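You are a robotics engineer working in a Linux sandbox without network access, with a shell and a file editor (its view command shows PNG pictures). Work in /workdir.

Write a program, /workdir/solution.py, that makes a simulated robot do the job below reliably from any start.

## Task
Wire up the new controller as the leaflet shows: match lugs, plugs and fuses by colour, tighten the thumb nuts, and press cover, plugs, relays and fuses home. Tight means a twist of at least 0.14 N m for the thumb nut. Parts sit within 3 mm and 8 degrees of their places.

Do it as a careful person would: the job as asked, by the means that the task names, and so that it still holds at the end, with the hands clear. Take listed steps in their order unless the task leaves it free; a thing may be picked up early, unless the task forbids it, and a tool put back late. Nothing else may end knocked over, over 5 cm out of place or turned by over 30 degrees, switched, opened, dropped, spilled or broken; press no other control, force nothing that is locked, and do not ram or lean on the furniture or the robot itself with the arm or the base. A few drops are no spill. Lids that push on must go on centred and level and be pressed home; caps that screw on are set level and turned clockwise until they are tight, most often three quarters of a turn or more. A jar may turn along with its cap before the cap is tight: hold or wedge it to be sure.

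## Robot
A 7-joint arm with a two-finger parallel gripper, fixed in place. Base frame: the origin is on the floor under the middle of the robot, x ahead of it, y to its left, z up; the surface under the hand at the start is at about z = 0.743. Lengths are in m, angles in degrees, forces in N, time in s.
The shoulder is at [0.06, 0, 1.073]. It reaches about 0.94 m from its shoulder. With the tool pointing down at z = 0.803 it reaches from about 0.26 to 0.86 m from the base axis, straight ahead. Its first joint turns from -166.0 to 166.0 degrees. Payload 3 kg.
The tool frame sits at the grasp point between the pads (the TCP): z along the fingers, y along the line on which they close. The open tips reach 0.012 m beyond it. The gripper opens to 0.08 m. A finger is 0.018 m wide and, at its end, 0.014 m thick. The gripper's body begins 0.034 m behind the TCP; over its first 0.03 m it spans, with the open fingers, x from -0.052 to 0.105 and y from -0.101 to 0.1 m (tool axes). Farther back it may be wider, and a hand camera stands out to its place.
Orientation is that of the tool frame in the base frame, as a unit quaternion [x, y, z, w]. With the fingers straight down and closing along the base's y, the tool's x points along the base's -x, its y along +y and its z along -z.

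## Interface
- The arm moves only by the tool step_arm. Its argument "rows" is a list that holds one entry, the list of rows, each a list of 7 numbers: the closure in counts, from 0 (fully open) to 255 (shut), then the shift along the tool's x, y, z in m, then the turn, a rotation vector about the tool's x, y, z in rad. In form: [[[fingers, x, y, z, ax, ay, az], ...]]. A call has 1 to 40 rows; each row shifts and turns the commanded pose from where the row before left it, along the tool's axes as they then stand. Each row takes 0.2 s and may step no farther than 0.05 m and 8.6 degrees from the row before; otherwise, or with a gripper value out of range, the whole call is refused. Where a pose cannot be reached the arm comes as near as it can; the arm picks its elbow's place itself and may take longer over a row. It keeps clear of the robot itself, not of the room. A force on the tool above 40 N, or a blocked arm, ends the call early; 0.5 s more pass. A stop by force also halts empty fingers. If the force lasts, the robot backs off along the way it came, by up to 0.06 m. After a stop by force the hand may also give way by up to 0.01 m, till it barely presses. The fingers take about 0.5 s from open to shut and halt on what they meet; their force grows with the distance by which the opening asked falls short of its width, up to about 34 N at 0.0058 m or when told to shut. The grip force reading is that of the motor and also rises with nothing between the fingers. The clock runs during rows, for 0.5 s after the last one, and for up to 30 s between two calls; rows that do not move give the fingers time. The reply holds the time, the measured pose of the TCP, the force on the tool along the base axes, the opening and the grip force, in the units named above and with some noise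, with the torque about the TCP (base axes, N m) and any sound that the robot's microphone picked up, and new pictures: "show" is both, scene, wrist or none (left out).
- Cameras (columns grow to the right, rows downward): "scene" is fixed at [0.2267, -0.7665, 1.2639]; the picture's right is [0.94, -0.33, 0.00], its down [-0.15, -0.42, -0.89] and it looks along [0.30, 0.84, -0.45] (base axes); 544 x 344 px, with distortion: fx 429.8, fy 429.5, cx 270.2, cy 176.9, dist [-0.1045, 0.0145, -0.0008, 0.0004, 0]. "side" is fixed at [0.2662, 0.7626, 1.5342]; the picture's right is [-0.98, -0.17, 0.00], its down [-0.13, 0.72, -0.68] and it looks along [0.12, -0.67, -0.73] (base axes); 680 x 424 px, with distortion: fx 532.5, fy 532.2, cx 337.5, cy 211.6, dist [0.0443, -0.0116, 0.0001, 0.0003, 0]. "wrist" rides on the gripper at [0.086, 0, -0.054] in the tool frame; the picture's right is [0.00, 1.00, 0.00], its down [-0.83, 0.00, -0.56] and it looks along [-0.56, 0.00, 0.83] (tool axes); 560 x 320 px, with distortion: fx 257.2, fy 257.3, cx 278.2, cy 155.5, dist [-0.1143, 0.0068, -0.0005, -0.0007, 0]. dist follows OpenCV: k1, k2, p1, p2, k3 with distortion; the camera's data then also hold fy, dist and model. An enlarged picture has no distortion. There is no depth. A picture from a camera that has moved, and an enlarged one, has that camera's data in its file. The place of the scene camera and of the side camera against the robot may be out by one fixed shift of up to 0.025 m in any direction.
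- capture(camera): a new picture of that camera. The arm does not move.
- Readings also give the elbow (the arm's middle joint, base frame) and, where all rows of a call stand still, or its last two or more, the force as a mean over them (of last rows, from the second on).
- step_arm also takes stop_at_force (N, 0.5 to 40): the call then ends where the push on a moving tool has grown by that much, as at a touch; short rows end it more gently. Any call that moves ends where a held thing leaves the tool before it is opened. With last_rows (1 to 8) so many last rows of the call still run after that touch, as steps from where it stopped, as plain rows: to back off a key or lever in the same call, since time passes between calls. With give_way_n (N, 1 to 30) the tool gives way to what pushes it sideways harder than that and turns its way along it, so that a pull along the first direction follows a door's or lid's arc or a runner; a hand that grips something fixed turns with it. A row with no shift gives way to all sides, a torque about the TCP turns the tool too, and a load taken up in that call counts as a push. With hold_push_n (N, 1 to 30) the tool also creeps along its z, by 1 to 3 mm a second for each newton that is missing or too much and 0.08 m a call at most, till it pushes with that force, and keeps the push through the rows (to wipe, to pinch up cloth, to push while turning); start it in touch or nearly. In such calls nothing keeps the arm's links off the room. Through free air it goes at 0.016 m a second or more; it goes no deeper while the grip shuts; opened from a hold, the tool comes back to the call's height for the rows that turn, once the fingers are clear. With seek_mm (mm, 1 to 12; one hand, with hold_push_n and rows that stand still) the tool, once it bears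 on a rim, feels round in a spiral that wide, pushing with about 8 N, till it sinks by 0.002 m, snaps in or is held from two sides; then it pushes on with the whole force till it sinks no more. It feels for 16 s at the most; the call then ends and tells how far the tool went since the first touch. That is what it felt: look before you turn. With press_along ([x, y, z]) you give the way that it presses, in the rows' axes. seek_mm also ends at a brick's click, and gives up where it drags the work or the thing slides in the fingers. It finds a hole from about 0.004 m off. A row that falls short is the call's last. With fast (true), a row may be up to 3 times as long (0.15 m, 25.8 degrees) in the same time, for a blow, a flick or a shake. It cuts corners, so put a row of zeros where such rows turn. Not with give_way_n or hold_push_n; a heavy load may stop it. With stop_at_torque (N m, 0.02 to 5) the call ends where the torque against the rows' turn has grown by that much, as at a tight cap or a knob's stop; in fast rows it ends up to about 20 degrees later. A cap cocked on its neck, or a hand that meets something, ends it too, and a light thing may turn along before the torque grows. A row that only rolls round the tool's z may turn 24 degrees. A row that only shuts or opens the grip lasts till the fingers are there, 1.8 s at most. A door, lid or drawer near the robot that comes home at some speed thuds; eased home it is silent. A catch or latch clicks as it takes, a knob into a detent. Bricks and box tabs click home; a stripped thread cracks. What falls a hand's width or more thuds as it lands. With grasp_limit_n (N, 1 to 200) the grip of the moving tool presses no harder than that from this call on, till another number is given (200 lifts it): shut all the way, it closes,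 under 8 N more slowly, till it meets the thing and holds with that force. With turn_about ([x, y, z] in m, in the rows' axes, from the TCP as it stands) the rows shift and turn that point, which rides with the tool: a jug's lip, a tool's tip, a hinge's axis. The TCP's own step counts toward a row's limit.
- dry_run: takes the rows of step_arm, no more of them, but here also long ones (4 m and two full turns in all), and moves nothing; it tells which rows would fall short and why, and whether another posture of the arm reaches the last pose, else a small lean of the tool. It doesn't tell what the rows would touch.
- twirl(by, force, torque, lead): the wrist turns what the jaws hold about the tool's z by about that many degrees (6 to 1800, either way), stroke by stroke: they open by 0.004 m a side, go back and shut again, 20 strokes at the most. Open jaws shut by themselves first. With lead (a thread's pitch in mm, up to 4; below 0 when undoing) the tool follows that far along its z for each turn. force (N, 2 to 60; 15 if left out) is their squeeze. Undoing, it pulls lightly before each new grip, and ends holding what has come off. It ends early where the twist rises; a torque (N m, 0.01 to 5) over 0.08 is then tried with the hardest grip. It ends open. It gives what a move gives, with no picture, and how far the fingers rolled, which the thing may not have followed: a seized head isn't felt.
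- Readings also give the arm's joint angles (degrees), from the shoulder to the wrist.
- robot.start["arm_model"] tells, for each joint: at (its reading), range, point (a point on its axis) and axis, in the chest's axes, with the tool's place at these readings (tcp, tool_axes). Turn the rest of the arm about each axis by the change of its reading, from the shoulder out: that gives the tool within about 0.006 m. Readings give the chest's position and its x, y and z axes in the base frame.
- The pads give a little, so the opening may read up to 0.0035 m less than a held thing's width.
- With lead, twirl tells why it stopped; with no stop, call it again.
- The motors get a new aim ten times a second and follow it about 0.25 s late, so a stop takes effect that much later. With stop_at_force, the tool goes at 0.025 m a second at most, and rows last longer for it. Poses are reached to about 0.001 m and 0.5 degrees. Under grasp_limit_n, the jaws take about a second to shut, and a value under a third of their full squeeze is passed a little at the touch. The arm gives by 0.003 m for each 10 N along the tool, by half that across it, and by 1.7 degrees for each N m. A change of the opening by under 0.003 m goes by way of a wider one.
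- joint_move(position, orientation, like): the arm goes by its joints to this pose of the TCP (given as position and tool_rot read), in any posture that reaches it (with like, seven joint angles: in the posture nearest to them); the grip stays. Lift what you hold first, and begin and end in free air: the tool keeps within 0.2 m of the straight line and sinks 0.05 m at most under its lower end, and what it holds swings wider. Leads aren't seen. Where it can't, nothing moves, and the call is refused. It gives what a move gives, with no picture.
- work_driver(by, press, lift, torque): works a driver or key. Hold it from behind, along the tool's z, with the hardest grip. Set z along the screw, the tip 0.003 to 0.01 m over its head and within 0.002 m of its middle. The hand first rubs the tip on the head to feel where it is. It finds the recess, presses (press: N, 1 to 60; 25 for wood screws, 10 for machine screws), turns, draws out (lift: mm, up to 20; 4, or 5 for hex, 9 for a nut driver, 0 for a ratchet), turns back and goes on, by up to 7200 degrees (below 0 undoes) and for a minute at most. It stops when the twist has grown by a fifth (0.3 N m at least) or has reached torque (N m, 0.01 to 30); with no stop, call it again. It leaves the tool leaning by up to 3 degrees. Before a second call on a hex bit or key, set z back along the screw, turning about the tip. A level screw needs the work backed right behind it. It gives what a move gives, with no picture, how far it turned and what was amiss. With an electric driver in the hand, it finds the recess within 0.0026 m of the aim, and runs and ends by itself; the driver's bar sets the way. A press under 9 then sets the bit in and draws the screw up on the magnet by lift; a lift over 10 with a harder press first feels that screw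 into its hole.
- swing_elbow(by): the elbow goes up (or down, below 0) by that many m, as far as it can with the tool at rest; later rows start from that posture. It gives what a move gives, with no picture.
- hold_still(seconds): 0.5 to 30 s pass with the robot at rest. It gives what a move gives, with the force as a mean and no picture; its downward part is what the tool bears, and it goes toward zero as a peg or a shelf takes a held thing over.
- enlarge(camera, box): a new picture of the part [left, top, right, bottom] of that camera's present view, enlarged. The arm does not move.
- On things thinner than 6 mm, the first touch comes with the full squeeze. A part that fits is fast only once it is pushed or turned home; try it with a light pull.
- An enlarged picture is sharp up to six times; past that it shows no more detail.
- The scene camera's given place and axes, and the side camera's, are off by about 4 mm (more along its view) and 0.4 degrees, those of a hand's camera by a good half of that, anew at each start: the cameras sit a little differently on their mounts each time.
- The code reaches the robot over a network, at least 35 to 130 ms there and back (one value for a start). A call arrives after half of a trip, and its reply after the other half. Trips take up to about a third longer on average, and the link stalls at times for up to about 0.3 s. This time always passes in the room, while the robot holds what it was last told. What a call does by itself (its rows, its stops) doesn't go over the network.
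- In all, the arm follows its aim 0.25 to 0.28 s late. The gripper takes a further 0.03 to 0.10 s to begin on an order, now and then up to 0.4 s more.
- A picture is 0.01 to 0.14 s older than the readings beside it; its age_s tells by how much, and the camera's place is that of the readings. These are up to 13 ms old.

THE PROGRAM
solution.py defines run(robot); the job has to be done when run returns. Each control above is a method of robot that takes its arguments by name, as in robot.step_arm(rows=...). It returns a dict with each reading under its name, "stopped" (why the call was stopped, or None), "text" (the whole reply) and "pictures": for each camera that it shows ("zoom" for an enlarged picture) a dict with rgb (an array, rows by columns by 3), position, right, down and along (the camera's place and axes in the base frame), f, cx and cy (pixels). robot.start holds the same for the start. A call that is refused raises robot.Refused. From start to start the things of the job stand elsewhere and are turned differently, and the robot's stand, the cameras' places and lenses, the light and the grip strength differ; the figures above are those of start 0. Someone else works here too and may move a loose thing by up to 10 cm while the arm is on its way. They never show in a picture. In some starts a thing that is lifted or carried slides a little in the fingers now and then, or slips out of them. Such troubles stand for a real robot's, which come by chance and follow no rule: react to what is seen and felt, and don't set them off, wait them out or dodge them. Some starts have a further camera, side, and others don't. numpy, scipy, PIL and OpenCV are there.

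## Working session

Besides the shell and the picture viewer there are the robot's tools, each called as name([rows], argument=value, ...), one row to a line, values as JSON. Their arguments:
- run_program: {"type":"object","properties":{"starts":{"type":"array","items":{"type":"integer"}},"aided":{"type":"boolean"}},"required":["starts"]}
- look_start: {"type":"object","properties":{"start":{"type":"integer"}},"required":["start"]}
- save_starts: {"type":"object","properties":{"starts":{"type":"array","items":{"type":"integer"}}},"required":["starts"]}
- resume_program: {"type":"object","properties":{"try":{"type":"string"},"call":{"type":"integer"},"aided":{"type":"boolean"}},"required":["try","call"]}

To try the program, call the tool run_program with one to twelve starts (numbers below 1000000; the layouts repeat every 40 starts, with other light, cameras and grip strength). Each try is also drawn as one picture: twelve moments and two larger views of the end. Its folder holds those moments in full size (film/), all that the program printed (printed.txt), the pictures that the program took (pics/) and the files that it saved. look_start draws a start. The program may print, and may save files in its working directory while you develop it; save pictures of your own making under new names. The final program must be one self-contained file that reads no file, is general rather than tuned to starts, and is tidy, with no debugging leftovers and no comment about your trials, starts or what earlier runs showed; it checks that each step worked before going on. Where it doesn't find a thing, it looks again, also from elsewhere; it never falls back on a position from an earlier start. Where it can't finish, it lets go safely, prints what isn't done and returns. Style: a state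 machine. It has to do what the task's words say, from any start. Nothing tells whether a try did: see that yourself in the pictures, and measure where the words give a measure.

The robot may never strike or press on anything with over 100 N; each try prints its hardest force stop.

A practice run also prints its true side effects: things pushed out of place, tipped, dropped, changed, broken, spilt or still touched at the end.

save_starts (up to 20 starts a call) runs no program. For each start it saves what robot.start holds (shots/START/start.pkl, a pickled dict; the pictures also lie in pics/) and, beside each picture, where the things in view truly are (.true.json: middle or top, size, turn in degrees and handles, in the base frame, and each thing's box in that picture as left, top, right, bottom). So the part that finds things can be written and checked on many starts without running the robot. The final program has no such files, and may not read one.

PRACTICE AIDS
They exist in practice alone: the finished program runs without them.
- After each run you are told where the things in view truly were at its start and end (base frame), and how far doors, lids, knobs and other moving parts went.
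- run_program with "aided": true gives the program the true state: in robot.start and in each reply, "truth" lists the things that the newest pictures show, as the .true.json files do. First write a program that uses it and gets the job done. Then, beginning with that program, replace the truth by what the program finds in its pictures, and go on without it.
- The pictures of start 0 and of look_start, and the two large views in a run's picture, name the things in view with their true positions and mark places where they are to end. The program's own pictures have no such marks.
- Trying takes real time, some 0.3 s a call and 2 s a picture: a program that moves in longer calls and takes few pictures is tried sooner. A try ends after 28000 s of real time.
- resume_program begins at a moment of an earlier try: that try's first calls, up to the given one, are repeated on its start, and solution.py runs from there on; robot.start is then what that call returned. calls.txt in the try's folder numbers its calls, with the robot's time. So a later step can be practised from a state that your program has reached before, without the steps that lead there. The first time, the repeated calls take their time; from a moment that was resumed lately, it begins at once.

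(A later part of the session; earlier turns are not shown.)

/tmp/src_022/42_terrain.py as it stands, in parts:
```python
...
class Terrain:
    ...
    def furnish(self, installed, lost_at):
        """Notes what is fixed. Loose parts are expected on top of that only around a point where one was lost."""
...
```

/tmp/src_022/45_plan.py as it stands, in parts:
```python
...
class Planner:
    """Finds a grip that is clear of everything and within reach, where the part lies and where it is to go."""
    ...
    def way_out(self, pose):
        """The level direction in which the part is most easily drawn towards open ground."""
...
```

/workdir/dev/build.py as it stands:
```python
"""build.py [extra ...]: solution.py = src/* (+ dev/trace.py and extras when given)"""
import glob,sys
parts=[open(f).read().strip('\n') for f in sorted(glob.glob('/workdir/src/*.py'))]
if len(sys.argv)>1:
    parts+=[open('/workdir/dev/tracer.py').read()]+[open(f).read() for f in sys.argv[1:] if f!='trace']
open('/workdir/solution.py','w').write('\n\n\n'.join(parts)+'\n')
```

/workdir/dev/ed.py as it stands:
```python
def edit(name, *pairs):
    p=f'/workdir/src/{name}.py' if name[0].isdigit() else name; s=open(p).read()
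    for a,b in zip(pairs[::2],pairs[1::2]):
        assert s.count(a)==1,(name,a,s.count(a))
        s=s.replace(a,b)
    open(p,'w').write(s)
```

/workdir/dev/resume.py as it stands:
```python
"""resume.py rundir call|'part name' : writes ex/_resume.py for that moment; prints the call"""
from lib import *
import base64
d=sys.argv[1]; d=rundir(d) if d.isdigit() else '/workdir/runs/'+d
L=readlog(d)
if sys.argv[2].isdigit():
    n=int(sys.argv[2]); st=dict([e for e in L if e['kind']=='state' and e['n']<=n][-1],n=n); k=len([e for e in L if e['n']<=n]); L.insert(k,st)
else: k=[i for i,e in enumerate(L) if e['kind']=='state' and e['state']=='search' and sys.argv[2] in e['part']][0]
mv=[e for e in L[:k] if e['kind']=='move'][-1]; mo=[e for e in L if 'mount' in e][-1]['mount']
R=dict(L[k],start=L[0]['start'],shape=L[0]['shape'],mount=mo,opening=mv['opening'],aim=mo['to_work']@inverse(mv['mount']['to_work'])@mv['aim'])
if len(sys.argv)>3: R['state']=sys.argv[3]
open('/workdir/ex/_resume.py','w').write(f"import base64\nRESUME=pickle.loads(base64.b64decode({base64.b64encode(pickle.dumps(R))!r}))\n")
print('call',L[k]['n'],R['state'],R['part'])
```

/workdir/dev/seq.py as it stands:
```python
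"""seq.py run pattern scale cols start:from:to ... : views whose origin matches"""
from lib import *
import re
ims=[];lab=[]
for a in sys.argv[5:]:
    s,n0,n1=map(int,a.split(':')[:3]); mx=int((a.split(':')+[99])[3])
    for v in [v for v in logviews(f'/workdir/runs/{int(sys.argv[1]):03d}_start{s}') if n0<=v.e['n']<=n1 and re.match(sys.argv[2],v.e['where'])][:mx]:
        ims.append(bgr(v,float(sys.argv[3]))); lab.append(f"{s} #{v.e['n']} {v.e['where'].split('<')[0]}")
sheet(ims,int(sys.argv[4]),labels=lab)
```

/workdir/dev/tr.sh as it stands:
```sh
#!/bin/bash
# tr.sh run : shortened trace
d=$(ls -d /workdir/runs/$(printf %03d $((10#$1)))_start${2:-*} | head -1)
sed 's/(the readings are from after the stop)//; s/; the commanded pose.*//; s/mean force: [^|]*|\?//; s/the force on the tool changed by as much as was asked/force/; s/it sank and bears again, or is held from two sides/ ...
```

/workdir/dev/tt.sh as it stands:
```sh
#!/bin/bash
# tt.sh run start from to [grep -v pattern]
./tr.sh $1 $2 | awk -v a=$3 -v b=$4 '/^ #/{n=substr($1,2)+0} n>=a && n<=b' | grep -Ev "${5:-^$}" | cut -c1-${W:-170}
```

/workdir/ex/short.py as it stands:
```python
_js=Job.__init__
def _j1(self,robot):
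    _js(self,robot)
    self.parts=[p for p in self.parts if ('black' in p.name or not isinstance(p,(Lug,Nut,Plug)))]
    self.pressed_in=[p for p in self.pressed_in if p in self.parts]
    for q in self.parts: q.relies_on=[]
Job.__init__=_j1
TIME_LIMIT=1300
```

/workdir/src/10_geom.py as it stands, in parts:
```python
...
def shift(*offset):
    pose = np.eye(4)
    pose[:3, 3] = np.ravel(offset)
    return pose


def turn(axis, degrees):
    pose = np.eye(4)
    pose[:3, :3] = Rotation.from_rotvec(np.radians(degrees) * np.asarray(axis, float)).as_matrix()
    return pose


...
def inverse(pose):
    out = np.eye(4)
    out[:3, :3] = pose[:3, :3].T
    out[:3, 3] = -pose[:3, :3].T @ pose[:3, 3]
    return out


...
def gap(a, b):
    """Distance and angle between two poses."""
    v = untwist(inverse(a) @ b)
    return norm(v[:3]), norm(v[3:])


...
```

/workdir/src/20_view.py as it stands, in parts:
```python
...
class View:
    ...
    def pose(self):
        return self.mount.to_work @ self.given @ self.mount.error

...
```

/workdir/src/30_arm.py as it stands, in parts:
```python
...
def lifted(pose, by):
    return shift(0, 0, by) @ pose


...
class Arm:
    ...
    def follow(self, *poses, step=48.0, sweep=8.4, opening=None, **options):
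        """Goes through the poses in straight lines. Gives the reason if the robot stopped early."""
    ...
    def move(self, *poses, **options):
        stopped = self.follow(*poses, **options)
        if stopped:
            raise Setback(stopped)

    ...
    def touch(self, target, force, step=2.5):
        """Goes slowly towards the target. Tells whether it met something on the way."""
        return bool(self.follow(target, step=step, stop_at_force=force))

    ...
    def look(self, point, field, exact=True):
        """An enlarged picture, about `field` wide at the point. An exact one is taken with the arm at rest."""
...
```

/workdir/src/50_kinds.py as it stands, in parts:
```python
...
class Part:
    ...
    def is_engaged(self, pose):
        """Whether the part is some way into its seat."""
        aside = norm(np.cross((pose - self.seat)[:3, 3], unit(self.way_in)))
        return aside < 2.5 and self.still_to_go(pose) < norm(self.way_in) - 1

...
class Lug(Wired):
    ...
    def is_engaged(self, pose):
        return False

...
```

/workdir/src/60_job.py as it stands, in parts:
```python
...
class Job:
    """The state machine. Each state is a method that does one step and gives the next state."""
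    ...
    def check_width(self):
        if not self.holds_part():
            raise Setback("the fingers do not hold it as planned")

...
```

View /tmp/m.png

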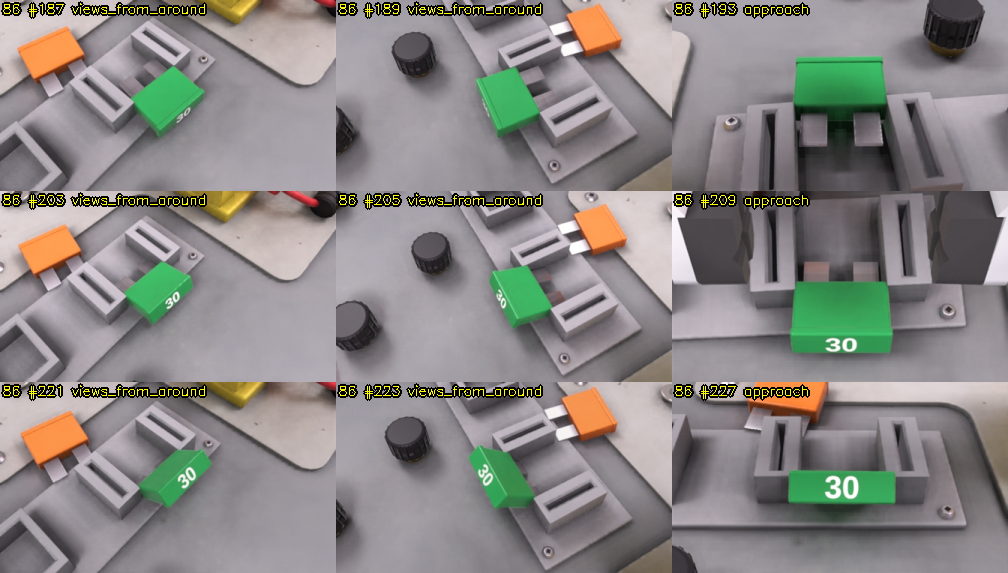

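```bash
cd /workdir/dev && python resume.py 022_start86 196 carry && cat > /workdir/ex/rock.py <<'EOF'
def _carry(self):
    arm=self.arm
    self.terrain.furnish([],None)
    way=Planner(arm,self.terrain,self.part).way_out(self.pose); print('way',way, self.pose)
    begin=arm.pose; pivot=shift(begin[:3,3]-11*way)
    for rock in (8,-8,12,-12,16,-16,20,-20):
        arm.follow(shift(7*way)@pivot@turn(Z,rock)@inverse(pivot)@begin,step=3,sweep=4)
        print('torque',arm.torque)
        if (arm.pose-begin)[:3,3]@way>5: break
    arm.follow(shift(7*way)@begin,step=3,sweep=4)
    arm.follow(lifted(arm.aim,30),step=6)
    arm.look(arm.pose[:3,3],150)
    return None
Job.carry=_carry
EOF
cd /workdir && python dev/build.py trace ex/short.py ex/_resume.py ex/rock.py
```

```text
call 196 carry green fuse
```

resume_program(try="runs/022_start86", call=196)

```text
start 86: the program crashed; ended at 377 s after 0 calls; force stops 1, the hardest at 40 N; side effects: wr green fuse is still touched; picture: runs/023_start86/film.png
truly, at the start (base frame, m): red power lug middle [0.496, 0.533, 0.748], turned 59.0 degrees; yellow power lug middle [0.402, 0.543, 0.748], turned -49.0 degrees; green power lug middle [0.4, 0.49, 0.748], turned -39.0 degrees; blue power lug middle [0.347, 0.46, 0.748], turned -41.0 degrees; black power lug middle [0.385, 0.389, 0.748], turned -52.0 degrees; thumb nut middle [0.124, 0.454, 0.75], turned -49.0 degrees; thumb nut middle [0.103, 0.415, 0.75], turned 66.0 degrees; thumb nut middle [0.195, 0.392, 0.75], turned 76.0 degrees; thumb nut middle [0.176, 0.34, 0.75], turned 86.0 degrees; thumb nut middle [0.227, 0.326, 0.75], turned -94.0 degrees; terminal cover middle [0.287, 0.634, 0.752], turned -143.0 degrees; white throttle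 plug middle [0.657, 0.184, 0.749], turned 50.0 degrees; orange hall plug middle [0.703, 0.197, 0.749], turned 41.0 degrees; purple brake plug middle [0.744, 0.281, 0.749], turned 50.0 degrees; power relay middle [0.177, 0.488, 0.765], turned -45.0 degrees; power relay middle [0.217, 0.448, 0.765], turned -45.0 degrees
truly, at the end (base frame, m): red power lug middle [0.496, 0.533, 0.748], turned 59.0 degrees; yellow power lug middle [0.402, 0.543, 0.748], turned -49.0 degrees; green power lug middle [0.4, 0.49, 0.748], turned -39.0 degrees; blue power lug middle [0.347, 0.46, 0.748], turned -41.0 degrees; black power lug middle [0.479, 0.219, 0.761], turned 45.0 degrees; thumb nut middle [0.124, 0.454, 0.75], turned -49.0 degrees; thumb nut middle [0.103, 0.415, 0.75], turned 66.0 degrees; thumb nut middle [0.195, 0.392, 0.75], turned 76.0 degrees; thumb nut middle [0.176, 0.34, 0.75], turned 86.0 degrees; thumb nut middle [0.466, 0.206, 0.772], turned -101.0 degrees; terminal cover middle [0.407, 0.265, 0.777], turned -45.0 degrees; white throttle plug middle [0.657, 0.184, 0.749], turned 50.0 degrees; orange hall plug middle [0.703, 0.197, 0.749], turned 41.0 degrees; purple brake plug middle [0.744, 0.281, 0.749], turned 50.0 degrees; power relay middle [0.489, 0.124, 0.775], turned -45.0 degrees; power relay middle [0.53, 0.084, 0.775], turned -45.0 degrees
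Traceback (most recent call last):
  File "solution.py", line 2324, in run
    try: _run(robot)
         ~~~~^^^^^^^
  File "solution.py", line 2213, in run
    job = Job(robot)
  File "solution.py", line 2332, in _j1
    _js(self,robot)
    ~~~^^^^^^^^^^^^
  File "solution.py", line 2316, in _j0
    for p in self.parts: p.__dict__.update(RESUME['parts'][p.name])
                                           ~~~~~~~~~~~~~~~^^^^^^^^
KeyError: 'blue lug'
```

```bash
cd /workdir/dev && ./tr.sh 23 86 | cut -c1-200
```

```text
Traceback (most recent call last):
 File "solution.py", line 2324, in run
 try: _run(robot)
 ~~~~^^^^^^^
 File "solution.py", line 2213, in run
 job = Job(robot)
 File "solution.py", line 2332, in _j1
 _js(self,robot)
 ~~~^^^^^^^^^^^^
 File "solution.py", line 2316, in _j0
 for p in self.parts: p.__dict__.update(RESUME['parts'][p.name])
 ~~~~~~~~~~~~~~~^^^^^^^^
KeyError: 'blue lug'
```

```bash
cd /workdir && sed -i "s/RESUME\['parts'\]\[p.name\]/RESUME['parts'].get(p.name,{})/" dev/tracer.py && python dev/build.py trace ex/short.py ex/_resume.py ex/rock.py
```

```text
(no output)
```

resume_program(try="runs/022_start86", call=196)

```text
start 86: the program ran to its end; ended at 387 s after 10 calls; force stops 0; side effects: none; picture: runs/024_start86/film.png
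truly, at the start (base frame, m): red power lug middle [0.496, 0.533, 0.748], turned 59.0 degrees; yellow power lug middle [0.402, 0.543, 0.748], turned -49.0 degrees; green power lug middle [0.4, 0.49, 0.748], turned -39.0 degrees; blue power lug middle [0.347, 0.46, 0.748], turned -41.0 degrees; black power lug middle [0.385, 0.389, 0.748], turned -52.0 degrees; thumb nut middle [0.124, 0.454, 0.75], turned -49.0 degrees; thumb nut middle [0.103, 0.415, 0.75], turned 66.0 degrees; thumb nut middle [0.195, 0.392, 0.75], turned 76.0 degrees; thumb nut middle [0.176, 0.34, 0.75], turned 86.0 degrees; thumb nut middle [0.227, 0.326, 0.75], turned -94.0 degrees; terminal cover middle [0.287, 0.634, 0.752], turned -143.0 degrees; white throttle plug middle [0.657, 0.184, 0.749], turned 50.0 degrees; orange hall plug middle [0.703, 0.197, 0.749], turned 41.0 degrees; purple brake plug middle [0.744, 0.281, 0.749], turned 50.0 degrees; power relay middle [0.177, 0.488, 0.765], turned -45.0 degrees; power relay middle [0.217, 0.448, 0.765], turned -45.0 degrees
truly, at the end (base frame, m): red power lug middle [0.496, 0.533, 0.748], turned 59.0 degrees; yellow power lug middle [0.402, 0.543, 0.748], turned -49.0 degrees; green power lug middle [0.4, 0.49, 0.748], turned -39.0 degrees; blue power lug middle [0.347, 0.46, 0.748], turned -41.0 degrees; thumb nut middle [0.124, 0.454, 0.75], turned -49.0 degrees; thumb nut middle [0.103, 0.415, 0.75], turned 66.0 degrees; thumb nut middle [0.195, 0.392, 0.75], turned 76.0 degrees; thumb nut middle [0.176, 0.34, 0.75], turned 86.0 degrees; terminal cover middle [0.407, 0.265, 0.777], turned -45.0 degrees; white throttle plug middle [0.657, 0.184, 0.749], turned 50.0 degrees; orange hall plug middle [0.703, 0.197, 0.749], turned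 41.0 degrees; purple brake plug middle [0.744, 0.281, 0.749], turned 50.0 degrees; power relay middle [0.489, 0.124, 0.775], turned -45.0 degrees; power relay middle [0.53, 0.084, 0.775], turned -45.0 degrees; large orange fuse middle [0.279, 0.439, 0.746], turned -58.0 degrees; large green fuse middle [0.254, 0.383, 0.755], turned -46.0 degrees
```

```bash
cd /workdir/dev && ./tr.sh 24 86 | cut -c1-200
```

```text
way [-1. 0. 0.] [[0.08 0. -1. -29.84]
 [1. -0. 0.08 191.71]
 [-0. -1. -0. 8.16]
 [0. 0. 0. 1. ]]
 #197 t378 _carry p[-36.2 191.8 16.5] y182 l13 d[5.6 1. -0.2] F[15.2 5.2 -0.2] w29.3/32 
torque [0.04 -0.02 -0.26]
 #198 t380 _carry p[-39.7 192.7 16.9] y168 l14 d[2.1 -1.2 0.2] F[7.5 1.6 0.1] w29.4/32 
torque [-0.01 0.03 0.23]
 #199 t382 _carry p[-41.3 191.1 17. ] y186 l14 d[0.3 1. 0.3] F[-0.9 4.3 2.1] w29.2/32 
torque [0.01 -0.04 -0.33]
 #200 t383 _carry p[-42.6 191.9 16.6] y176 l14 d[-0.8 -0.5 -0.1] F[-3. 2.8 1.1] w29.1/32 
 #201 t385 _carry p[-41.1 191.2 49.9] y175 l14 d[0. 0. 0.] F[-0.1 -0.6 0.8] w0.0/25 stop 5: the held thing left the tool
 #203 t386 look<_carry p[-40.9 191.2 50. ] y175 l14 d[0.1 0. 0.1] F[1. -0.1 -0.8] w0.0/25 
 #205 t387 look<_carry p[-40.9 191.2 50. ] y175 l14 d[0.1 0. 0.1] F[-0.1 -0.5 0.5] w0.0/25 
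 #206 view 0 _carry at [-41. 191. 50.]
```

```bash
cd /workdir/dev && python seq.py 24 '.' 1 1 86:0:999
```

```text
(no output)
```

View /tmp/m.png

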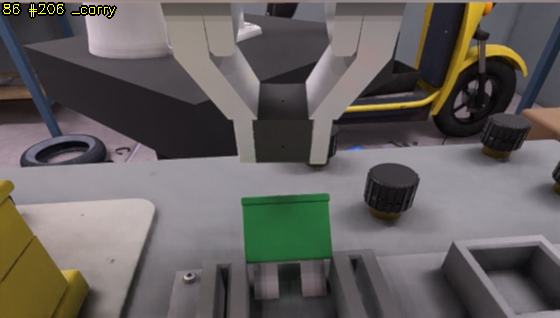

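```bash
cd /workdir/dev && cat > /workdir/ex/rock.py <<'EOF'
def _carry(self):
    arm=self.arm
    self.terrain.furnish([],None)
    way=Planner(arm,self.terrain,self.part).way_out(self.pose); side=np.cross(Z,way)
    begin=arm.pose; pivot=shift(begin[:3,3]-60*way)
    for rock in (7,-7,9,-9,11,-11,11,-11):
        arm.follow(shift(2*way)@pivot@turn(Z,rock)@inverse(pivot)@begin,step=2,sweep=4,stop_at_force=36)
        print('torque',arm.torque)
        arm.follow(shift(2*way)@begin,step=3,sweep=4)
    arm.look(arm.pose[:3,3],100)
    arm.follow(shift(7*way)@begin,step=3,sweep=4)
    arm.follow(lifted(arm.aim,30),step=6)
    arm.look(arm.pose[:3,3],150)
    return None
Job.carry=_carry
EOF
cd /workdir && python dev/build.py trace ex/short.py ex/_resume.py ex/rock.py
```

```text
(no output)
```

resume_program(try="runs/022_start86", call=196)

```text
start 86: the program ran to its end; ended at 406 s after 22 calls; force stops 0; side effects: wr green fuse is still touched; picture: runs/025_start86/film.png
truly, at the start (base frame, m): red power lug middle [0.496, 0.533, 0.748], turned 59.0 degrees; yellow power lug middle [0.402, 0.543, 0.748], turned -49.0 degrees; green power lug middle [0.4, 0.49, 0.748], turned -39.0 degrees; blue power lug middle [0.347, 0.46, 0.748], turned -41.0 degrees; black power lug middle [0.385, 0.389, 0.748], turned -52.0 degrees; thumb nut middle [0.124, 0.454, 0.75], turned -49.0 degrees; thumb nut middle [0.103, 0.415, 0.75], turned 66.0 degrees; thumb nut middle [0.195, 0.392, 0.75], turned 76.0 degrees; thumb nut middle [0.176, 0.34, 0.75], turned 86.0 degrees; thumb nut middle [0.227, 0.326, 0.75], turned -94.0 degrees; terminal cover middle [0.287, 0.634, 0.752], turned -143.0 degrees; white throttle plug middle [0.657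, 0.184, 0.749], turned 50.0 degrees; orange hall plug middle [0.703, 0.197, 0.749], turned 41.0 degrees; purple brake plug middle [0.744, 0.281, 0.749], turned 50.0 degrees; power relay middle [0.177, 0.488, 0.765], turned -45.0 degrees; power relay middle [0.217, 0.448, 0.765], turned -45.0 degrees
truly, at the end (base frame, m): red power lug middle [0.496, 0.533, 0.748], turned 59.0 degrees; yellow power lug middle [0.402, 0.543, 0.748], turned -49.0 degrees; green power lug middle [0.4, 0.49, 0.748], turned -39.0 degrees; blue power lug middle [0.347, 0.46, 0.748], turned -41.0 degrees; thumb nut middle [0.124, 0.454, 0.75], turned -49.0 degrees; thumb nut middle [0.103, 0.415, 0.75], turned 66.0 degrees; thumb nut middle [0.195, 0.392, 0.75], turned 76.0 degrees; thumb nut middle [0.176, 0.34, 0.75], turned 86.0 degrees; terminal cover middle [0.407, 0.265, 0.777], turned -45.0 degrees; white throttle plug middle [0.657, 0.184, 0.749], turned 50.0 degrees; orange hall plug middle [0.703, 0.197, 0.749], turned 41.0 degrees; purple brake plug middle [0.744, 0.281, 0.749], turned 50.0 degrees; power relay middle [0.489, 0.124, 0.775], turned -45.0 degrees; power relay middle [0.53, 0.084, 0.775], turned -45.0 degrees; large orange fuse middle [0.279, 0.439, 0.746], turned -58.0 degrees; large green fuse middle [0.25, 0.379, 0.781], turned -47.0 degrees
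```

```bash
cd /workdir/dev && ./tr.sh 25 86 | cut -c1-200; python seq.py 25 '.' 0.8 2 86:0:999
```

```text
 #197 t379 _carry p[-34.9 191.4 16.7] y181 l14 d[1.5 6.4 -0.1] F[5.4 16.9 -0.2] w29.0/32 
torque [0.35 0.07 -0.23]
 #198 t380 _carry p[-36.2 191.4 16.6] y175 l14 d[0.6 -0.9 -0.1] F[0.9 1.5 2.9] w29.0/32 
 #199 t381 _carry p[-37.1 193.4 16.3] y168 l14 d[-0.7 -6.2 -0.4] F[-1.1 -14.7 1.4] w29.0/32 
torque [-0.01 -0.07 0.04]
 #200 t383 _carry p[-38.2 191. 16.2] y175 l14 d[-1.3 -1.3 -0.5] F[-2.7 0.3 0. ] w29.0/32 
 #201 t384 _carry p[-40. 186.6 16. ] y184 l14 d[-3.9 3.6 -0.7] F[-9.1 11.2 0.5] w28.8/32 
torque [0.08 0.07 0.13]
 #202 t386 _carry p[-38.2 191.4 16.3] y175 l14 d[-1.3 -1. -0.4] F[-2.4 -2.1 0.4] w28.8/32 
 #203 t387 _carry p[-38.1 194.3 15.9] y166 l14 d[-2. -7.5 -0.8] F[-3.9 -16.2 1. ] w28.8/32 
torque [0.08 -0.01 0.2 ]
 #204 t389 _carry p[-38.1 191.5 15.6] y175 l14 d[-1.3 -0.8 -1. ] F[-3. -0.2 0.7] w28.8/32 
 #205 t390 _carry p[-40.4 186.1 15.2] y186 l14 d[-4.6 5.2 -1.5] F[-12.6 15.3 2. ] w28.8/32 
torque [0.09 0.06 0.15]
 #206 t392 _carry p[-37.8 191.2 16.1] y175 l14 d[-1. -1.1 -0.6] F[-4. -0.7 0.2] w28.8/32 
 #207 t394 _carry p[-37.2 194.4 15.5] y164 l14 d[-1.5 -9.4 -1.2] F[-6.4 -23.6 4.2] w29.0/32 
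torque [0.1 -0.06 0.38]
 #208 t395 _carry p[-37.6 191.3 16.4] y175 l14 d[-0.7 -1.1 -0.3] F[-1.4 -1.8 0.4] w28.9/32 
 #209 t397 _carry p[-39.9 186. 16.1] y186 l14 d[-4.1 5.1 -0.6] F[-13. 13.7 1.8] w28.9/32 
torque [0.06 0.1 0.09]
 #210 t399 _carry p[-37.4 191. 15.7] y175 l14 d[-0.6 -1.3 -1. ] F[-3.5 -1.9 0.5] w29.0/32 
 #211 t400 _carry p[-37.1 194.4 15.6] y164 l14 d[-1.4 -9.4 -1.1] F[-3.8 -19.8 -0.3] w29.1/32 
torque [-0.08 0.07 0.52]
 #212 t402 _carry p[-37.2 191.3 15.4] y175 l14 d[-0.3 -1.1 -1.3] F[-1.8 -1.3 -0.4] w29.1/32 
 #214 t403 look<_carry p[-37.2 191.3 15.3] y175 l14 d[-0.3 -1.1 -1.4] F[-1.8 -1.4 0.2] w29.1/32 
 #215 view 0 _carry at [-37. 191. 15.]
 #216 t404 _carry p[-41.4 192. 16.1] y175 l14 d[0.4 -0.3 -0.6] F[0.1 0.1 0.6] w29.1/32 
 #217 t406 _carry p[-42.5 191.9 46.4] y175 l14 d[-0.7 -0.4 -0.3] F[0.1 0.7 -0.9] w29.1/32 
 #218 view 1 _carry at [-42. 192. 46.]
```

View /tmp/m.png

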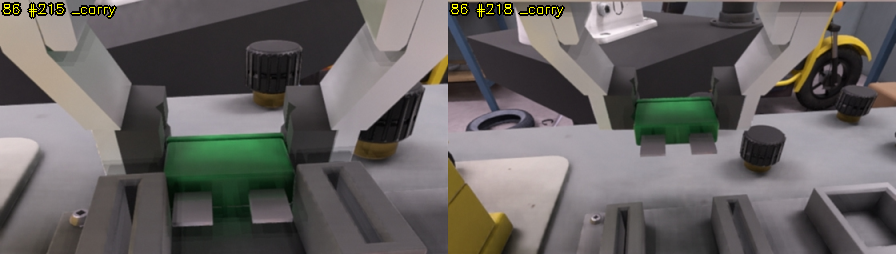

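```bash
cd /workdir/dev && cat > _e.py <<'EOF'
from ed import edit
edit('60_job',
'''        if part.tumbles and any(gap(failed, grip.hand)[0] < 15 for failed in part.failed_grips[:-1]):
            arm.touch(shift(8 * Planner(arm, self.terrain, part).way_out(self.pose) + Z) @ arm.aim, 25)
        arm.move(lifted(arm.aim, 10), lifted(arm.aim, 30), step=12)
        return self.carry
''','''        if part.tumbles and part.misses > 1 and all(gap(nest, self.pose)[0] > 6 for nest in part.nests):
            self.work_loose()
        arm.move(lifted(arm.aim, 10), lifted(arm.aim, 30), step=12)
        self.check_width()
        part.misses = 0
        return self.carry
''',
'''        part.failed_grips.append(grip.hand)
''','''        part.failed_grips.append(grip.hand)
        part.misses += not part.is_engaged(self.pose)
''',
'''        arm, part, goal = self.arm, self.part, self.goal
        self.check_width()
''','''        arm, part, goal = self.arm, self.part, self.goal
''',
'''        part, planner = self.part, Planner(self.arm, self.terrain, self.part)
        route = part.is_kinked''','''        part, planner = self.part, Planner(self.arm, self.terrain, self.part)
        if part.misses >= 2 + part.tumbles:
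            return self.drag
        route = part.is_kinked''',
'''        way = planner.way_out(self.pose)
        hand =''','''        way, self.part.misses = planner.way_out(self.pose), 0
        hand =''',
'''    def holds_part(self):''','''    def work_loose(self):
        """Rocks a part that may be wedged from side to side, while drawing it towards open ground."""
        arm, way = self.arm, Planner(self.arm, self.terrain, self.part).way_out(self.pose)
        begin, pivot = arm.pose, shift(arm.pose[:3, 3] - 60 * way)
        for count, rock in enumerate((7, -7, 9, -9, 0), 1):
            rocked = pivot @ turn(Z, rock) @ inverse(pivot) @ begin
            arm.follow(shift(count * (1.5 * way + 0.7 * Z)) @ rocked, step=2, sweep=4, stop_at_force=36)

    def holds_part(self):''',
'''        return self.arm.opening == 0 and max(2, self.grip.width - 3.6 - doubt) < self.arm.width < self.grip.width + 1.6 + doubt''',
'''        least = max(2, self.grip.width - 3.6 - doubt * self.part.tumbles)
        return self.arm.opening == 0 and least < self.arm.width < self.grip.width + 1.6 + doubt''')
EOF
python _e.py && python resume.py 022_start86 'green fuse' && cd /workdir && python dev/build.py trace ex/short.py ex/_resume.py
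```

```text
call 183 search green fuse
```

resume_program(try="runs/022_start86", call=183)

```text
start 86: the program ran to its end; ended at 717 s after 223 calls; force stops 1, the hardest at 40 N; side effects: none; picture: runs/026_start86/film.png
truly, at the start (base frame, m): red power lug middle [0.496, 0.533, 0.748], turned 59.0 degrees; yellow power lug middle [0.402, 0.543, 0.748], turned -49.0 degrees; green power lug middle [0.4, 0.49, 0.748], turned -39.0 degrees; blue power lug middle [0.347, 0.46, 0.748], turned -41.0 degrees; black power lug middle [0.385, 0.389, 0.748], turned -52.0 degrees; thumb nut middle [0.124, 0.454, 0.75], turned -49.0 degrees; thumb nut middle [0.103, 0.415, 0.75], turned 66.0 degrees; thumb nut middle [0.195, 0.392, 0.75], turned 76.0 degrees; thumb nut middle [0.176, 0.34, 0.75], turned 86.0 degrees; thumb nut middle [0.227, 0.326, 0.75], turned -94.0 degrees; terminal cover middle [0.287, 0.634, 0.752], turned -143.0 degrees; white throttle plug middle [0.657, 0.184, 0.749], turned 50.0 degrees; orange hall plug middle [0.703, 0.197, 0.749], turned 41.0 degrees; purple brake plug middle [0.744, 0.281, 0.749], turned 50.0 degrees; power relay middle [0.177, 0.488, 0.765], turned -45.0 degrees; power relay middle [0.217, 0.448, 0.765], turned -45.0 degrees
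truly, at the end (base frame, m): red power lug middle [0.496, 0.533, 0.748], turned 59.0 degrees; yellow power lug middle [0.402, 0.543, 0.748], turned -49.0 degrees; green power lug middle [0.4, 0.49, 0.748], turned -39.0 degrees; blue power lug middle [0.347, 0.46, 0.748], turned -41.0 degrees; black power lug middle [0.479, 0.219, 0.761], turned 45.0 degrees; thumb nut middle [0.124, 0.454, 0.75], turned -49.0 degrees; thumb nut middle [0.103, 0.415, 0.75], turned 66.0 degrees; thumb nut middle [0.195, 0.392, 0.75], turned 76.0 degrees; thumb nut middle [0.176, 0.34, 0.75], turned 86.0 degrees; thumb nut middle [0.466, 0.206, 0.772], turned -101.0 degrees; terminal cover middle [0.407, 0.265, 0.777], turned -45.0 degrees; white throttle plug middle [0.657, 0.184, 0.749], turned 50.0 degrees; orange hall plug middle [0.703, 0.197, 0.749], turned 41.0 degrees; purple brake plug middle [0.744, 0.281, 0.749], turned 50.0 degrees; power relay middle [0.49, 0.125, 0.774], turned -44.0 degrees; power relay middle [0.53, 0.084, 0.775], turned -45.0 degrees
```

```bash
cd /workdir/dev && W=170 ./tt.sh 26 86 0 999 '^ fit|view|travel|settle|look<|let_go|== (plan|appr|search)'
```

```text
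 route cost 16.5 w29/38 y175 l-14 m43 -> [139. 220. 4.] y30 l-15 m38 coil None
 #191 t367 unwind<approach p[57.7 158.7 226.2] y12 l0 d[0. 0. 0.] F[0.6 -1. 0.3] w34.3/0 
== pick_up green fuse (after call 197, cpu 7)
 #201 t380 touch<reach_down p[-35.1 192.2 17.3] y175 l14 d[-0.1 -0. 0.9] F[-0.2 0.8 0.1] w37.4/0 
 #202 t381 pick_up p[-35.1 192.4 17.3] y175 l14 d[-0. 0.2 0.9] F[0.8 1.9 0.6] w28.5/32 
 #203 t382 pick_up p[-35.5 191.7 46.9] y175 l14 d[0. 0. 0.] F[-0. 0.1 -0.4] w0.0/25 stop 3: the held thing left the tool
green fuse: stop 3: the held thing left the tool
== recover green fuse (after call 203, cpu 7)
 route cost 16.1 w29/38 y-3 l19 m56 -> [120. 281. 1.] y-60 l5 m45 coil None
 #215 t420 unwind<approach p[58.2 158.3 226. ] y12 l0 d[0. 0. 0.] F[0.2 0.4 -0.7] w8.0/0 
== pick_up green fuse (after call 217, cpu 16)
 #220 t426 touch<reach_down p[-35.1 192.3 18.9] y-3 l19 d[-0.5 0.9 -0.5] F[-0.6 0.4 -0.9] w38.0/0 
 #221 t427 pick_up p[-35.2 191.8 19. ] y-3 l19 d[-0.6 0.4 -0.4] F[0.1 -1.8 0.2] w28.8/32 
 #222 t428 work_loose<pick_up p[-35.1 190.8 19.3] y4 l19 d[1.2 6.2 -0.4] F[2.7 13.9 0. ] w29.0/32 
 #223 t431 work_loose<pick_up p[-36.7 192.2 19.2] y-10 l19 d[1. -7. -1.2] F[5.7 -18.5 0.4] w29.3/32 
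 #224 t433 work_loose<pick_up p[-38.5 190.5 20.8] y6 l19 d[0.5 8.1 -0.3] F[4.2 20.8 -0.8] w29.2/32 
 #225 t436 work_loose<pick_up p[-39.5 193.2 20.8] y-12 l19 d[1. -8. -1.] F[4.8 -22.6 -0.9] w29.0/32 
 #226 t437 work_loose<pick_up p[-41.9 192.5 21.7] y-3 l20 d[0.9 0.7 -0.8] F[2.5 -1.1 -3.2] w28.8/32 
 #227 t439 pick_up p[-42.9 192.8 51.7] y-3 l19 d[0. 0. 0.] F[-0.3 0.7 -0.2] w0.0/25 stop 3: the held thing left the tool
green fuse: stop 3: the held thing left the tool
== recover green fuse (after call 227, cpu 16)
 route cost 3.5 w29/38 y-2 l-10 m31 -> seat y-0 l30 m58 coil None
 #237 t460 unwind<approach p[57.5 158.7 225.4] y12 l0 d[0. 0. 0.] F[-0.4 1.1 0.7] w7.8/0 
== pick_up green fuse (after call 239, cpu 20)
 #243 t468 touch<reach_down p[-31.2 192.5 25.6] y-3 l11 d[0. 0. 0.] F[0.2 -0.5 -0.6] w38.2/0 stop 10: force
 #244 t469 reach_down<pick_up p[-31. 192.4 26.6] y-3 l11 d[0.2 -0.1 0.4] F[-0.7 0.8 0.3] w38.2/0 
 #245 t470 pick_up p[-31. 192.2 26.5] y-3 l11 d[0.1 -0.3 0.3] F[-0.9 -0.8 -0.1] w29.1/32 
 #246 t471 work_loose<pick_up p[-30.4 191.7 26.9] y4 l10 d[-1.2 6.7 -0.3] F[-5. 17.5 -3.7] w28.9/32 
 #247 t474 work_loose<pick_up p[-35. 193.2 28.4] y-10 l11 d[1.2 -4.8 0.5] F[-0.9 -9.8 1.5] w28.9/31 
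 #248 t476 work_loose<pick_up p[-32.3 187.7 29.9] y7 l11 d[-1.4 5.6 1.3] F[-5.5 15.5 -0.4] w28.9/32 
 #249 t479 work_loose<pick_up p[-39.7 197.3 29.4] y-12 l11 d[-0.2 -1.5 0.1] F[-0.6 -3.4 0.9] w28.9/32 
 #250 t480 work_loose<pick_up p[-38.3 190.1 31.5] y-2 l11 d[-0.3 0.7 1.5] F[0.6 3.5 0.2] w28.9/32 
 #251 t482 pick_up p[-38.7 188.9 61.2] y-3 l11 d[-0.8 -0.4 1.2] F[-1. -0.3 -0.8] w28.9/31 
== put_in green fuse (after call 253, cpu 21)
 #257 t496 seek<install p[14.6 -269.9 37. ] y-2 l32 d[0. 0. 0.] F[-1.1 0.4 1. ] w29.1/32 went: [0.0003, 0.0007, -0.0081] | heard: snap | stop 8: sank
 #258 t497 is_held_back<install p[14.6 -269.9 37. ] y-2 l32 d[-0. -0. -0.8] F[-0.6 -0.6 0.9] w29.1/32 
 #259 t498 is_held_back<install p[14.5 -269.9 37. ] y-2 l32 d[-0.2 -0. -1.6] F[1.9 1.8 -3.4] w29.1/32 
 #260 t498 is_held_back<install p[14.6 -269.9 37. ] y-2 l32 d[-0.1 -0. -2.4] F[-0.5 1.9 -4.3] w29.1/32 
 #261 t499 is_held_back<install p[14.6 -270. 37. ] y-2 l32 d[-0.1 -0.1 -0.4] F[-0.1 2.9 -1.3] w29.1/32 
== check green fuse (after call 263, cpu 21)
 route cost 8.0 w29/38 y168 l-33 m42 -> seat y-0 l50 m51 coil None
 #273 t524 unwind<approach p[56.2 163.9 225.9] y12 l0 d[0. 0. 0.] F[0.5 -0.8 0.3] w34.7/0 
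== pick_up orange fuse (after call 279, cpu 25)
 #282 t536 touch<reach_down p[41. 210.6 16.6] y168 l33 d[0.1 -0.5 1.4] F[-0. 0.4 0.9] w37.4/0 
 #283 t537 pick_up p[41. 210.7 16.7] y168 l33 d[0.1 -0.4 1.5] F[0.5 0.1 -0.3] w28.4/32 
 #284 t538 pick_up p[40.2 210.4 46.2] y168 l33 d[-0.7 -0.7 1. ] F[0.8 -0.1 0.5] w28.4/32 
== put_in orange fuse (after call 286, cpu 26)
 #290 t552 seek<install p[-28.1 -270.3 33.6] y1 l49 d[0. 0. 0.] F[0.4 -0.1 0.7] w28.4/33 went: [0.001, 0.0006, -0.009] | heard: snap | stop 8: sank
 #291 t553 is_held_back<install p[-28.1 -270.3 33.6] y1 l49 d[0. -0. -0.8] F[1.4 -1.3 -2. ] w28.4/32 
 #292 t554 is_held_back<install p[-28.1 -270.3 33.6] y1 l49 d[0. -0. -1.6] F[1.4 -0.6 -3.8] w28.4/32 
 #293 t555 is_held_back<install p[-28.2 -270.2 33.7] y1 l49 d[-0. 0.1 -2.2] F[1.9 -1.1 -7.8] w28.4/32 
 #294 t556 is_held_back<install p[-28.2 -270.2 33.7] y1 l49 d[-0. 0.1 -0.4] F[0.9 0.6 -5.3] w28.4/32 
== check orange fuse (after call 296, cpu 26)
== final_check orange fuse (after call 298, cpu 26)
== check relay 2 (after call 306, cpu 26)
relay 2: it is not home yet
 route cost 0.9 w28/37 y0 l-0 m50 -> seat y-0 l-0 m50 coil None
== pick_up relay 2 (after call 312, cpu 28)
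 #315 t584 touch<reach_down p[-42.5 -216.3 41.8] y-0 l0 d[-0.6 -1.1 -0.9] F[-0.4 0.1 -0.2] w37.4/0 
 #316 t585 pick_up p[-42.6 -215.5 41.9] y-0 l0 d[-0.7 -0.3 -0.8] F[0.6 2.9 0.5] w28.6/32 
== put_in relay 2 (after call 316, cpu 28)
 #317 t592 seek<install p[-42.7 -215.1 41.7] y0 l1 d[0. 0. 0.] F[-0.1 3. 2.3] w28.6/32 went: [-0.0003, 0.0002, -0.0002] | stop 8: sank
 #318 t593 is_held_back<install p[-42.7 -215.1 41.7] y0 l1 d[0. -0. -0.8] F[0.5 0.5 -0.4] w28.6/32 
 #319 t595 is_held_back<install p[-42.7 -215.1 41.7] y0 l1 d[0. -0. -1.6] F[0.4 0.7 -2.7] w28.6/32 
 #320 t596 is_held_back<install p[-42.7 -215.1 41.7] y0 l1 d[0. -0. -2.4] F[1.8 0.1 -5.7] w28.6/32 
 #321 t596 is_held_back<install p[-42.6 -215.2 41.7] y0 l1 d[0.1 -0.1 -0.5] F[-2.4 2.8 -0.4] w28.6/32 
== check relay 2 (after call 323, cpu 28)
== final_check relay 2 (after call 325, cpu 28)
== check relay 1 (after call 335, cpu 29)
relay 1: it is not home yet
 route cost 0.9 w28/37 y0 l0 m48 -> seat y-0 l0 m47 coil None
== pick_up relay 1 (after call 341, cpu 30)
 #344 t626 touch<reach_down p[-41.7 -158.6 42.7] y0 l0 d[0.3 -0.2 -0. ] F[0. 0. 0.9] w37.6/0 
 #345 t627 pick_up p[-41.9 -158.5 43. ] y0 l0 d[0.2 -0.1 0.3] F[-0.1 2.5 0.8] w28.8/32 
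== put_in relay 1 (after call 345, cpu 30)
 #346 t633 seek<install p[-40.9 -157.6 42.6] y1 l2 d[0. 0. 0.] F[0.3 0. 3.4] w28.8/32 went: [0.0, 0.0012, -0.0006] | stop 8: sank
 #347 t635 is_held_back<install p[-40.9 -157.6 42.6] y1 l2 d[-0. -0. -0.8] F[1.9 -0.8 -3.7] w28.8/32 
 #348 t636 is_held_back<install p[-40.9 -157.6 42.6] y1 l2 d[0. -0.1 -1.6] F[1.8 -1.1 -7.9] w28.8/32 
 #349 t636 is_held_back<install p[-40.9 -157.6 42.6] y1 l2 d[-0. -0. -0.3] F[0.2 0.6 -4.1] w28.8/32 
== check relay 1 (after call 351, cpu 30)
== final_check relay 1 (after call 353, cpu 30)
== check cover (after call 365, cpu 31)
cover: it is not home yet
 route cost 1.6 w44/53 y90 l-0 m46 -> seat y90 l-0 m46 coil None
== pick_up cover (after call 371, cpu 32)
 #375 t666 touch<reach_down p[0.3 -0.3 44.6] y90 l0 d[-0.2 -0.5 -0.5] F[0.1 0. 1.1] w53.8/0 
 #376 t667 pick_up p[0.1 -0.2 44.7] y90 l0 d[-0.4 -0.4 -0.4] F[-0.8 0.1 -0.1] w43.6/32 heard: snap
== put_in cover (after call 376, cpu 32)
 #377 t685 seek<install p[0.2 -1.3 44.2] y93 l1 d[0. 0. 0.] F[-4.7 1.8 8.5] w44.0/32 went: [0.0009, -0.0009, -0.0008]
 #378 t685 is_held_back<install p[0.2 -1.2 44.2] y93 l1 d[-0.1 0.1 -0.8] F[-1.9 3.7 8.1] w44.0/31 
 #379 t686 is_held_back<install p[0.2 -1.2 44.2] y93 l1 d[-0.1 0.1 -1.6] F[1.3 2.9 4.4] w44.0/32 
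 #380 t687 is_held_back<install p[0.2 -1.2 44.2] y93 l1 d[-0. 0.1 -2.4] F[0.8 2.1 5.5] w44.0/32 
 #381 t688 is_held_back<install p[0.2 -1.2 44.2] y93 l1 d[-0. 0.1 -3.2] F[3.7 1.7 0.6] w44.0/32 
 #382 t689 is_held_back<install p[0.2 -1.2 44.2] y93 l1 d[-0. 0.1 -4. ] F[3.7 2.5 0.2] w44.0/32 
 #383 t690 is_held_back<install p[0.1 -1.5 45.9] y93 l1 d[-0.1 -0.1 -3.1] F[3. 0.6 -0.5] w44.0/32 heard: pop
 #384 t690 is_held_back<install p[0.1 -1.5 45.9] y93 l1 d[-0.1 -0.1 -3.9] F[2.4 2. -0.6] w44.0/32 
 #385 t691 is_held_back<install p[0.7 -1.2 48.7] y93 l1 d[0.5 0.2 -1.9] F[6.1 3. -1.2] w44.3/32 
 #386 t696 seek<install p[0. -1.4 43.8] y91 l1 d[0. 0. 0.] F[0. -0.1 0.1] w43.7/32 went: [-0.0003, -0.0008, -0.0042] | stop 8: sank
 #387 t697 is_held_back<install p[0. -1.4 43.8] y91 l1 d[0. 0. -0.8] F[-2.5 1.5 -3.2] w43.7/32 heard: snap
 #388 t698 is_held_back<install p[0. -1.4 43.8] y91 l1 d[0. 0. -1.6] F[-2.5 1.6 -5.9] w43.7/32 
 #389 t698 is_held_back<install p[0. -1.4 43.8] y91 l1 d[0. 0. -0.3] F[-2.5 1.8 -2.9] w43.7/32 
== check cover (after call 391, cpu 32)
== final_check cover (after call 393, cpu 32)
== finish cover (after call 403, cpu 33)
The controller is wired up.
```

```bash
cd /workdir/runs && grep -ho "heard: [a-z ,;]*" 02[0-6]_*/trace.txt | sort | uniq -c; grep -H "heard:.*pop" 0*/trace.txt | cut -c1-170; echo; grep -H "heard:.*snap" 02*/trace.txt | grep -v "seek<install" | cut -c1-160
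```

```text
      3 heard: pop
      1 heard: pop 
      4 heard: snap
    110 heard: snap 
      1 heard: thud 
016_start1/trace.txt:  #533 t1396 travel<carry p[ -37.7 -228.6   75. ] y84 l1 d[0. 0. 0.] F[-1.1 -0.6  0. ] w8.5/39 heard: pop | stopped in row 18: the force on the tool 
021_start44/trace.txt:  #665 t1126 travel<carry p[ 34.5 -17.1  80.4] y2 l45 d[0. 0. 0.] F[ 5.2  2.1 -0.6] w30.6/31 heard: pop | stopped in row 20: the force on the tool p
022_start87/trace.txt:  #231 t448 recover p[ -40.7 -156.9   65.9] y6 l3 d[-0.1 -0.1 -6.1] F[ 2.   2.3 -2.5] w27.6/40 heard: pop
022_start87/trace.txt:  #239 t476 recover p[ -38.5 -154.7   73.4] y4 l7 d[0.6 0.3 0.8] F[ 0.3  1.3 -1.1] w28.1/40 heard: pop
026_start86/trace.txt:  #383 t690 is_held_back<install p[ 0.1 -1.5 45.9] y93 l1 d[-0.1 -0.1 -3.1] F[ 3.   0.6 -0.5] w44.0/32 heard: pop

020_start0/trace.txt:  #524 t889 seek<<genexpr> p[  69.5 -148.    21.7] y-0 l2 d[0. 0. 0.] F[ 1.2 -0.6  2.2] w19.6/34 mean force: [9.07, 0.48, -1.23] | the tool
020_start0/trace.txt:  #543 t915 seek<<genexpr> p[  68.5 -185.5   24.4] y-0 l6 d[0. 0. 0.] F[ 1.2 -0.4 -0.1] w19.2/34 mean force: [8.84, 0.37, -1.43] | the tool
020_start0/trace.txt:  #560 t940 seek<<genexpr> p[  68.2 -224.4   23.7] y0 l5 d[0. 0. 0.] F[ 1.6  1.8 -1.3] w18.7/34 mean force: [8.94, 0.75, -1.55] | the tool 
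020_start16/trace.txt:  #514 t879 seek<<genexpr> p[ 0.2  2.9 45.8] y90 l1 d[0. 0. 0.] F[0.3 0.  0.7] w43.8/42 mean force: [-1.6, -0.54, 8.35] | the tool went si
020_start16/trace.txt:  #534 t909 seek<<genexpr> p[  69.6 -147.7   23.2] y0 l3 d[0. 0. 0.] F[ 1.4 -0.7  0.7] w19.3/42 mean force: [6.71, 6.22, -1.19] | the tool
020_start16/trace.txt:  #552 t935 seek<<genexpr> p[  68.7 -186.1   23.5] y-0 l3 d[0. 0. 0.] F[ 2.7  0.8 -0.2] w19.2/42 mean force: [6.75, 6.29, -1.73] | the too
020_start16/trace.txt:  #570 t961 seek<<genexpr> p[  69.3 -223.7   23.9] y0 l5 d[0. 0. 0.] F[ 2.5 -0.2  0.1] w19.2/42 mean force: [7.28, 5.79, -1.09] | the tool
020_start18/trace.txt:  #291 t464 seek<<genexpr> p[  69.6 -147.6   22.8] y0 l3 d[0. 0. 0.] F[ 0.9 -0.1 -0.7] w19.5/24 mean force: [6.25, -6.62, -1.36] | the too
020_start18/trace.txt:  #320 t504 seek<<genexpr> p[  70.5 -185.8   22.7] y0 l3 d[0. 0. 0.] F[ 1.4 -0.1  2.8] w19.3/24 mean force: [6.24, -6.86, -1.45] | the too
020_start18/trace.txt:  #339 t531 seek<<genexpr> p[  69.1 -224.    22.6] y0 l5 d[0. 0. 0.] F[2.7 0.7 1.1] w19.5/24 mean force: [6.28, -5.6, -1.16] | the tool we
020_start19/trace.txt:  #733 t1116 seek<<genexpr> p[  68.2 -148.5   27.7] y0 l4 d[0. 0. 0.] F[ 2.3 -1.   0.6] w18.9/40 mean force: [6.17, 7.53, -0.76] | the too
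020_start19/trace.txt:  #753 t1142 seek<<genexpr> p[  70.3 -186.1   22.2] y-0 l3 d[0. 0. 0.] F[ 2.1  0.8 -0.4] w19.2/40 mean force: [6.26, 6.21, -1.25] | the to
020_start19/trace.txt:  #772 t1168 seek<<genexpr> p[  68.7 -223.4   23.4] y0 l5 d[0. 0. 0.] F[ 1.3 -1.3  0.4] w19.3/40 mean force: [6.92, 6.25, -1.56] | the too
020_start22/trace.txt:  #579 t941 seek<<genexpr> p[  69.  -147.7   23.1] y-0 l2 d[0. 0. 0.] F[ 1.6 -0.1  0.7] w18.8/46 mean force: [6.54, 6.39, -1.19] | the too
020_start22/trace.txt:  #598 t968 seek<<genexpr> p[  68.4 -185.6   22.9] y0 l2 d[0. 0. 0.] F[ 1.3 -1.1  0.1] w18.9/45 mean force: [6.48, 6.15, -1.6] | the tool 
020_start22/trace.txt:  #619 t996 seek<<genexpr> p[  68.8 -223.8   24.3] y0 l2 d[0. 0. 0.] F[ 0.2 -1.3  1. ] w18.6/45 mean force: [6.66, 6.22, -2.1] | the tool 
020_start29/trace.txt:  #347 t468 seek<<genexpr> p[  67.8 -147.8   23.5] y0 l2 d[0. 0. 0.] F[-0.4 -1.2 -0.2] w19.3/23 mean force: [7.3, 5.47, -0.75] | the tool 
020_start29/trace.txt:  #367 t496 seek<<genexpr> p[  66.3 -186.1   22.7] y-0 l3 d[0. 0. 0.] F[ 2.5  1.2 -0.7] w19.4/23 mean force: [6.52, 6.24, -0.94] | the too
020_start29/trace.txt:  #385 t522 seek<<genexpr> p[  66.7 -223.7   22.8] y-0 l3 d[0. 0. 0.] F[ 0.7 -0.3  0. ] w19.0/23 mean force: [7.97, 6.53, -1.4] | the tool
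020_start3/trace.txt:  #674 t948 seek<<genexpr> p[-0.3  0.7 46.6] y90 l0 d[0. 0. 0.] F[0.4 0.  0.4] w43.5/26 mean force: [-0.85, -1.12, 5.39] | the tool went si
020_start3/trace.txt:  #692 t981 seek<<genexpr> p[  68.4 -148.    23. ] y-0 l1 d[0. 0. 0.] F[ 1.   0.6 -0.8] w19.1/26 mean force: [5.45, 5.53, -0.28] | the tool
020_start3/trace.txt:  #710 t1007 seek<<genexpr> p[  69.3 -186.    23.1] y0 l3 d[0. 0. 0.] F[ 2.4  1.4 -0.4] w19.4/26 mean force: [6.76, 6.67, -0.86] | the tool
020_start3/trace.txt:  #727 t1032 seek<<genexpr> p[  69.1 -223.4   23.7] y1 l3 d[0. 0. 0.] F[ 1.3 -0.8 -0.4] w19.4/26 mean force: [6.93, 6.21, -2.16] | the tool
020_start30/trace.txt:  #619 t962 seek<<genexpr> p[  68.8 -223.4   22.9] y0 l2 d[0. 0. 0.] F[ 0.6 -0.1  0.9] w18.9/39 mean force: [7.19, 5.74, -1.11] | the tool
020_start4/trace.txt:  #613 t1004 seek<<genexpr> p[  68.3 -148.2   23. ] y-0 l2 d[0. 0. 0.] F[ 0.9 -0.2  0.4] w19.2/26 mean force: [6.29, 6.68, -1.74] | the too
020_start4/trace.txt:  #633 t1031 seek<<genexpr> p[  70.  -186.3   21.3] y0 l1 d[0. 0. 0.] F[ 1.9 -0.4 -0.1] w19.5/26 mean force: [6.06, 6.07, -1.06] | the tool
020_start9/trace.txt:  #486 t765 seek<<genexpr> p[ 0.3 -0.9 49.2] y90 l0 d[0. 0. 0.] F[ 0.3  1.1 -0.2] w43.6/26 mean force: [-0.62, -0.03, 5.89] | the tool went
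020_start9/trace.txt:  #506 t795 seek<<genexpr> p[  69.7 -147.6   22.5] y-0 l2 d[0. 0. 0.] F[ 1.9 -0.8 -0.3] w19.3/26 mean force: [6.92, 6.11, -0.99] | the tool
020_start9/trace.txt:  #524 t820 seek<<genexpr> p[  69.3 -185.6   23.1] y-0 l3 d[0. 0. 0.] F[1.8 0.  0. ] w19.4/26 mean force: [7.0, 6.36, -1.47] | the tool wen
020_start9/trace.txt:  #543 t846 seek<<genexpr> p[  68.8 -223.7   22.8] y-0 l2 d[0. 0. 0.] F[0.8 0.5 0.3] w19.2/26 mean force: [7.22, 6.13, -1.78] | the tool we
021_start44/trace.txt:  #666 t1128 touch<let_go_safely p[ 35.  -18.1  73.8] y2 l45 d[0. 0. 0.] F[ 4.2 -0.1 -0.8] w30.6/31 heard: snap | stopped in row 4: the fo
021_start51/trace.txt:  #714 t1214 travel<carry p[-19.6 109.6  91. ] y1 l2 d[0. 0. 0.] F[-4.4 -6.6 34.5] w10.0/34 heard: snap | stopped in row 14: the force on 
022_start87/trace.txt:  #226 t411 settle<install p[ -40.2 -157.3   57.8] y-1 l1 d[-0.3  0.2  1.3] F[-7.1 -2.6 14. ] w27.5/40 heard: snap
022_start87/trace.txt:  #234 t451 settle<install p[ -37.3 -156.7   59. ] y-0 l4 d[1.1 0.4 1.4] F[-1.1  1.6 12.6] w27.6/40 heard: snap
026_start86/trace.txt:  #376 t667 pick_up p[ 0.1 -0.2 44.7] y90 l0 d[-0.4 -0.4 -0.4] F[-0.8  0.1 -0.1] w43.6/32 mean force: [-0.26, -0.41, 0.37] | heard: snap
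026_start86/trace.txt:  #387 t697 is_held_back<install p[ 0.  -1.4 43.8] y91 l1 d[ 0.   0.  -0.8] F[-2.5  1.5 -3.2] w43.7/32 heard: snap
```

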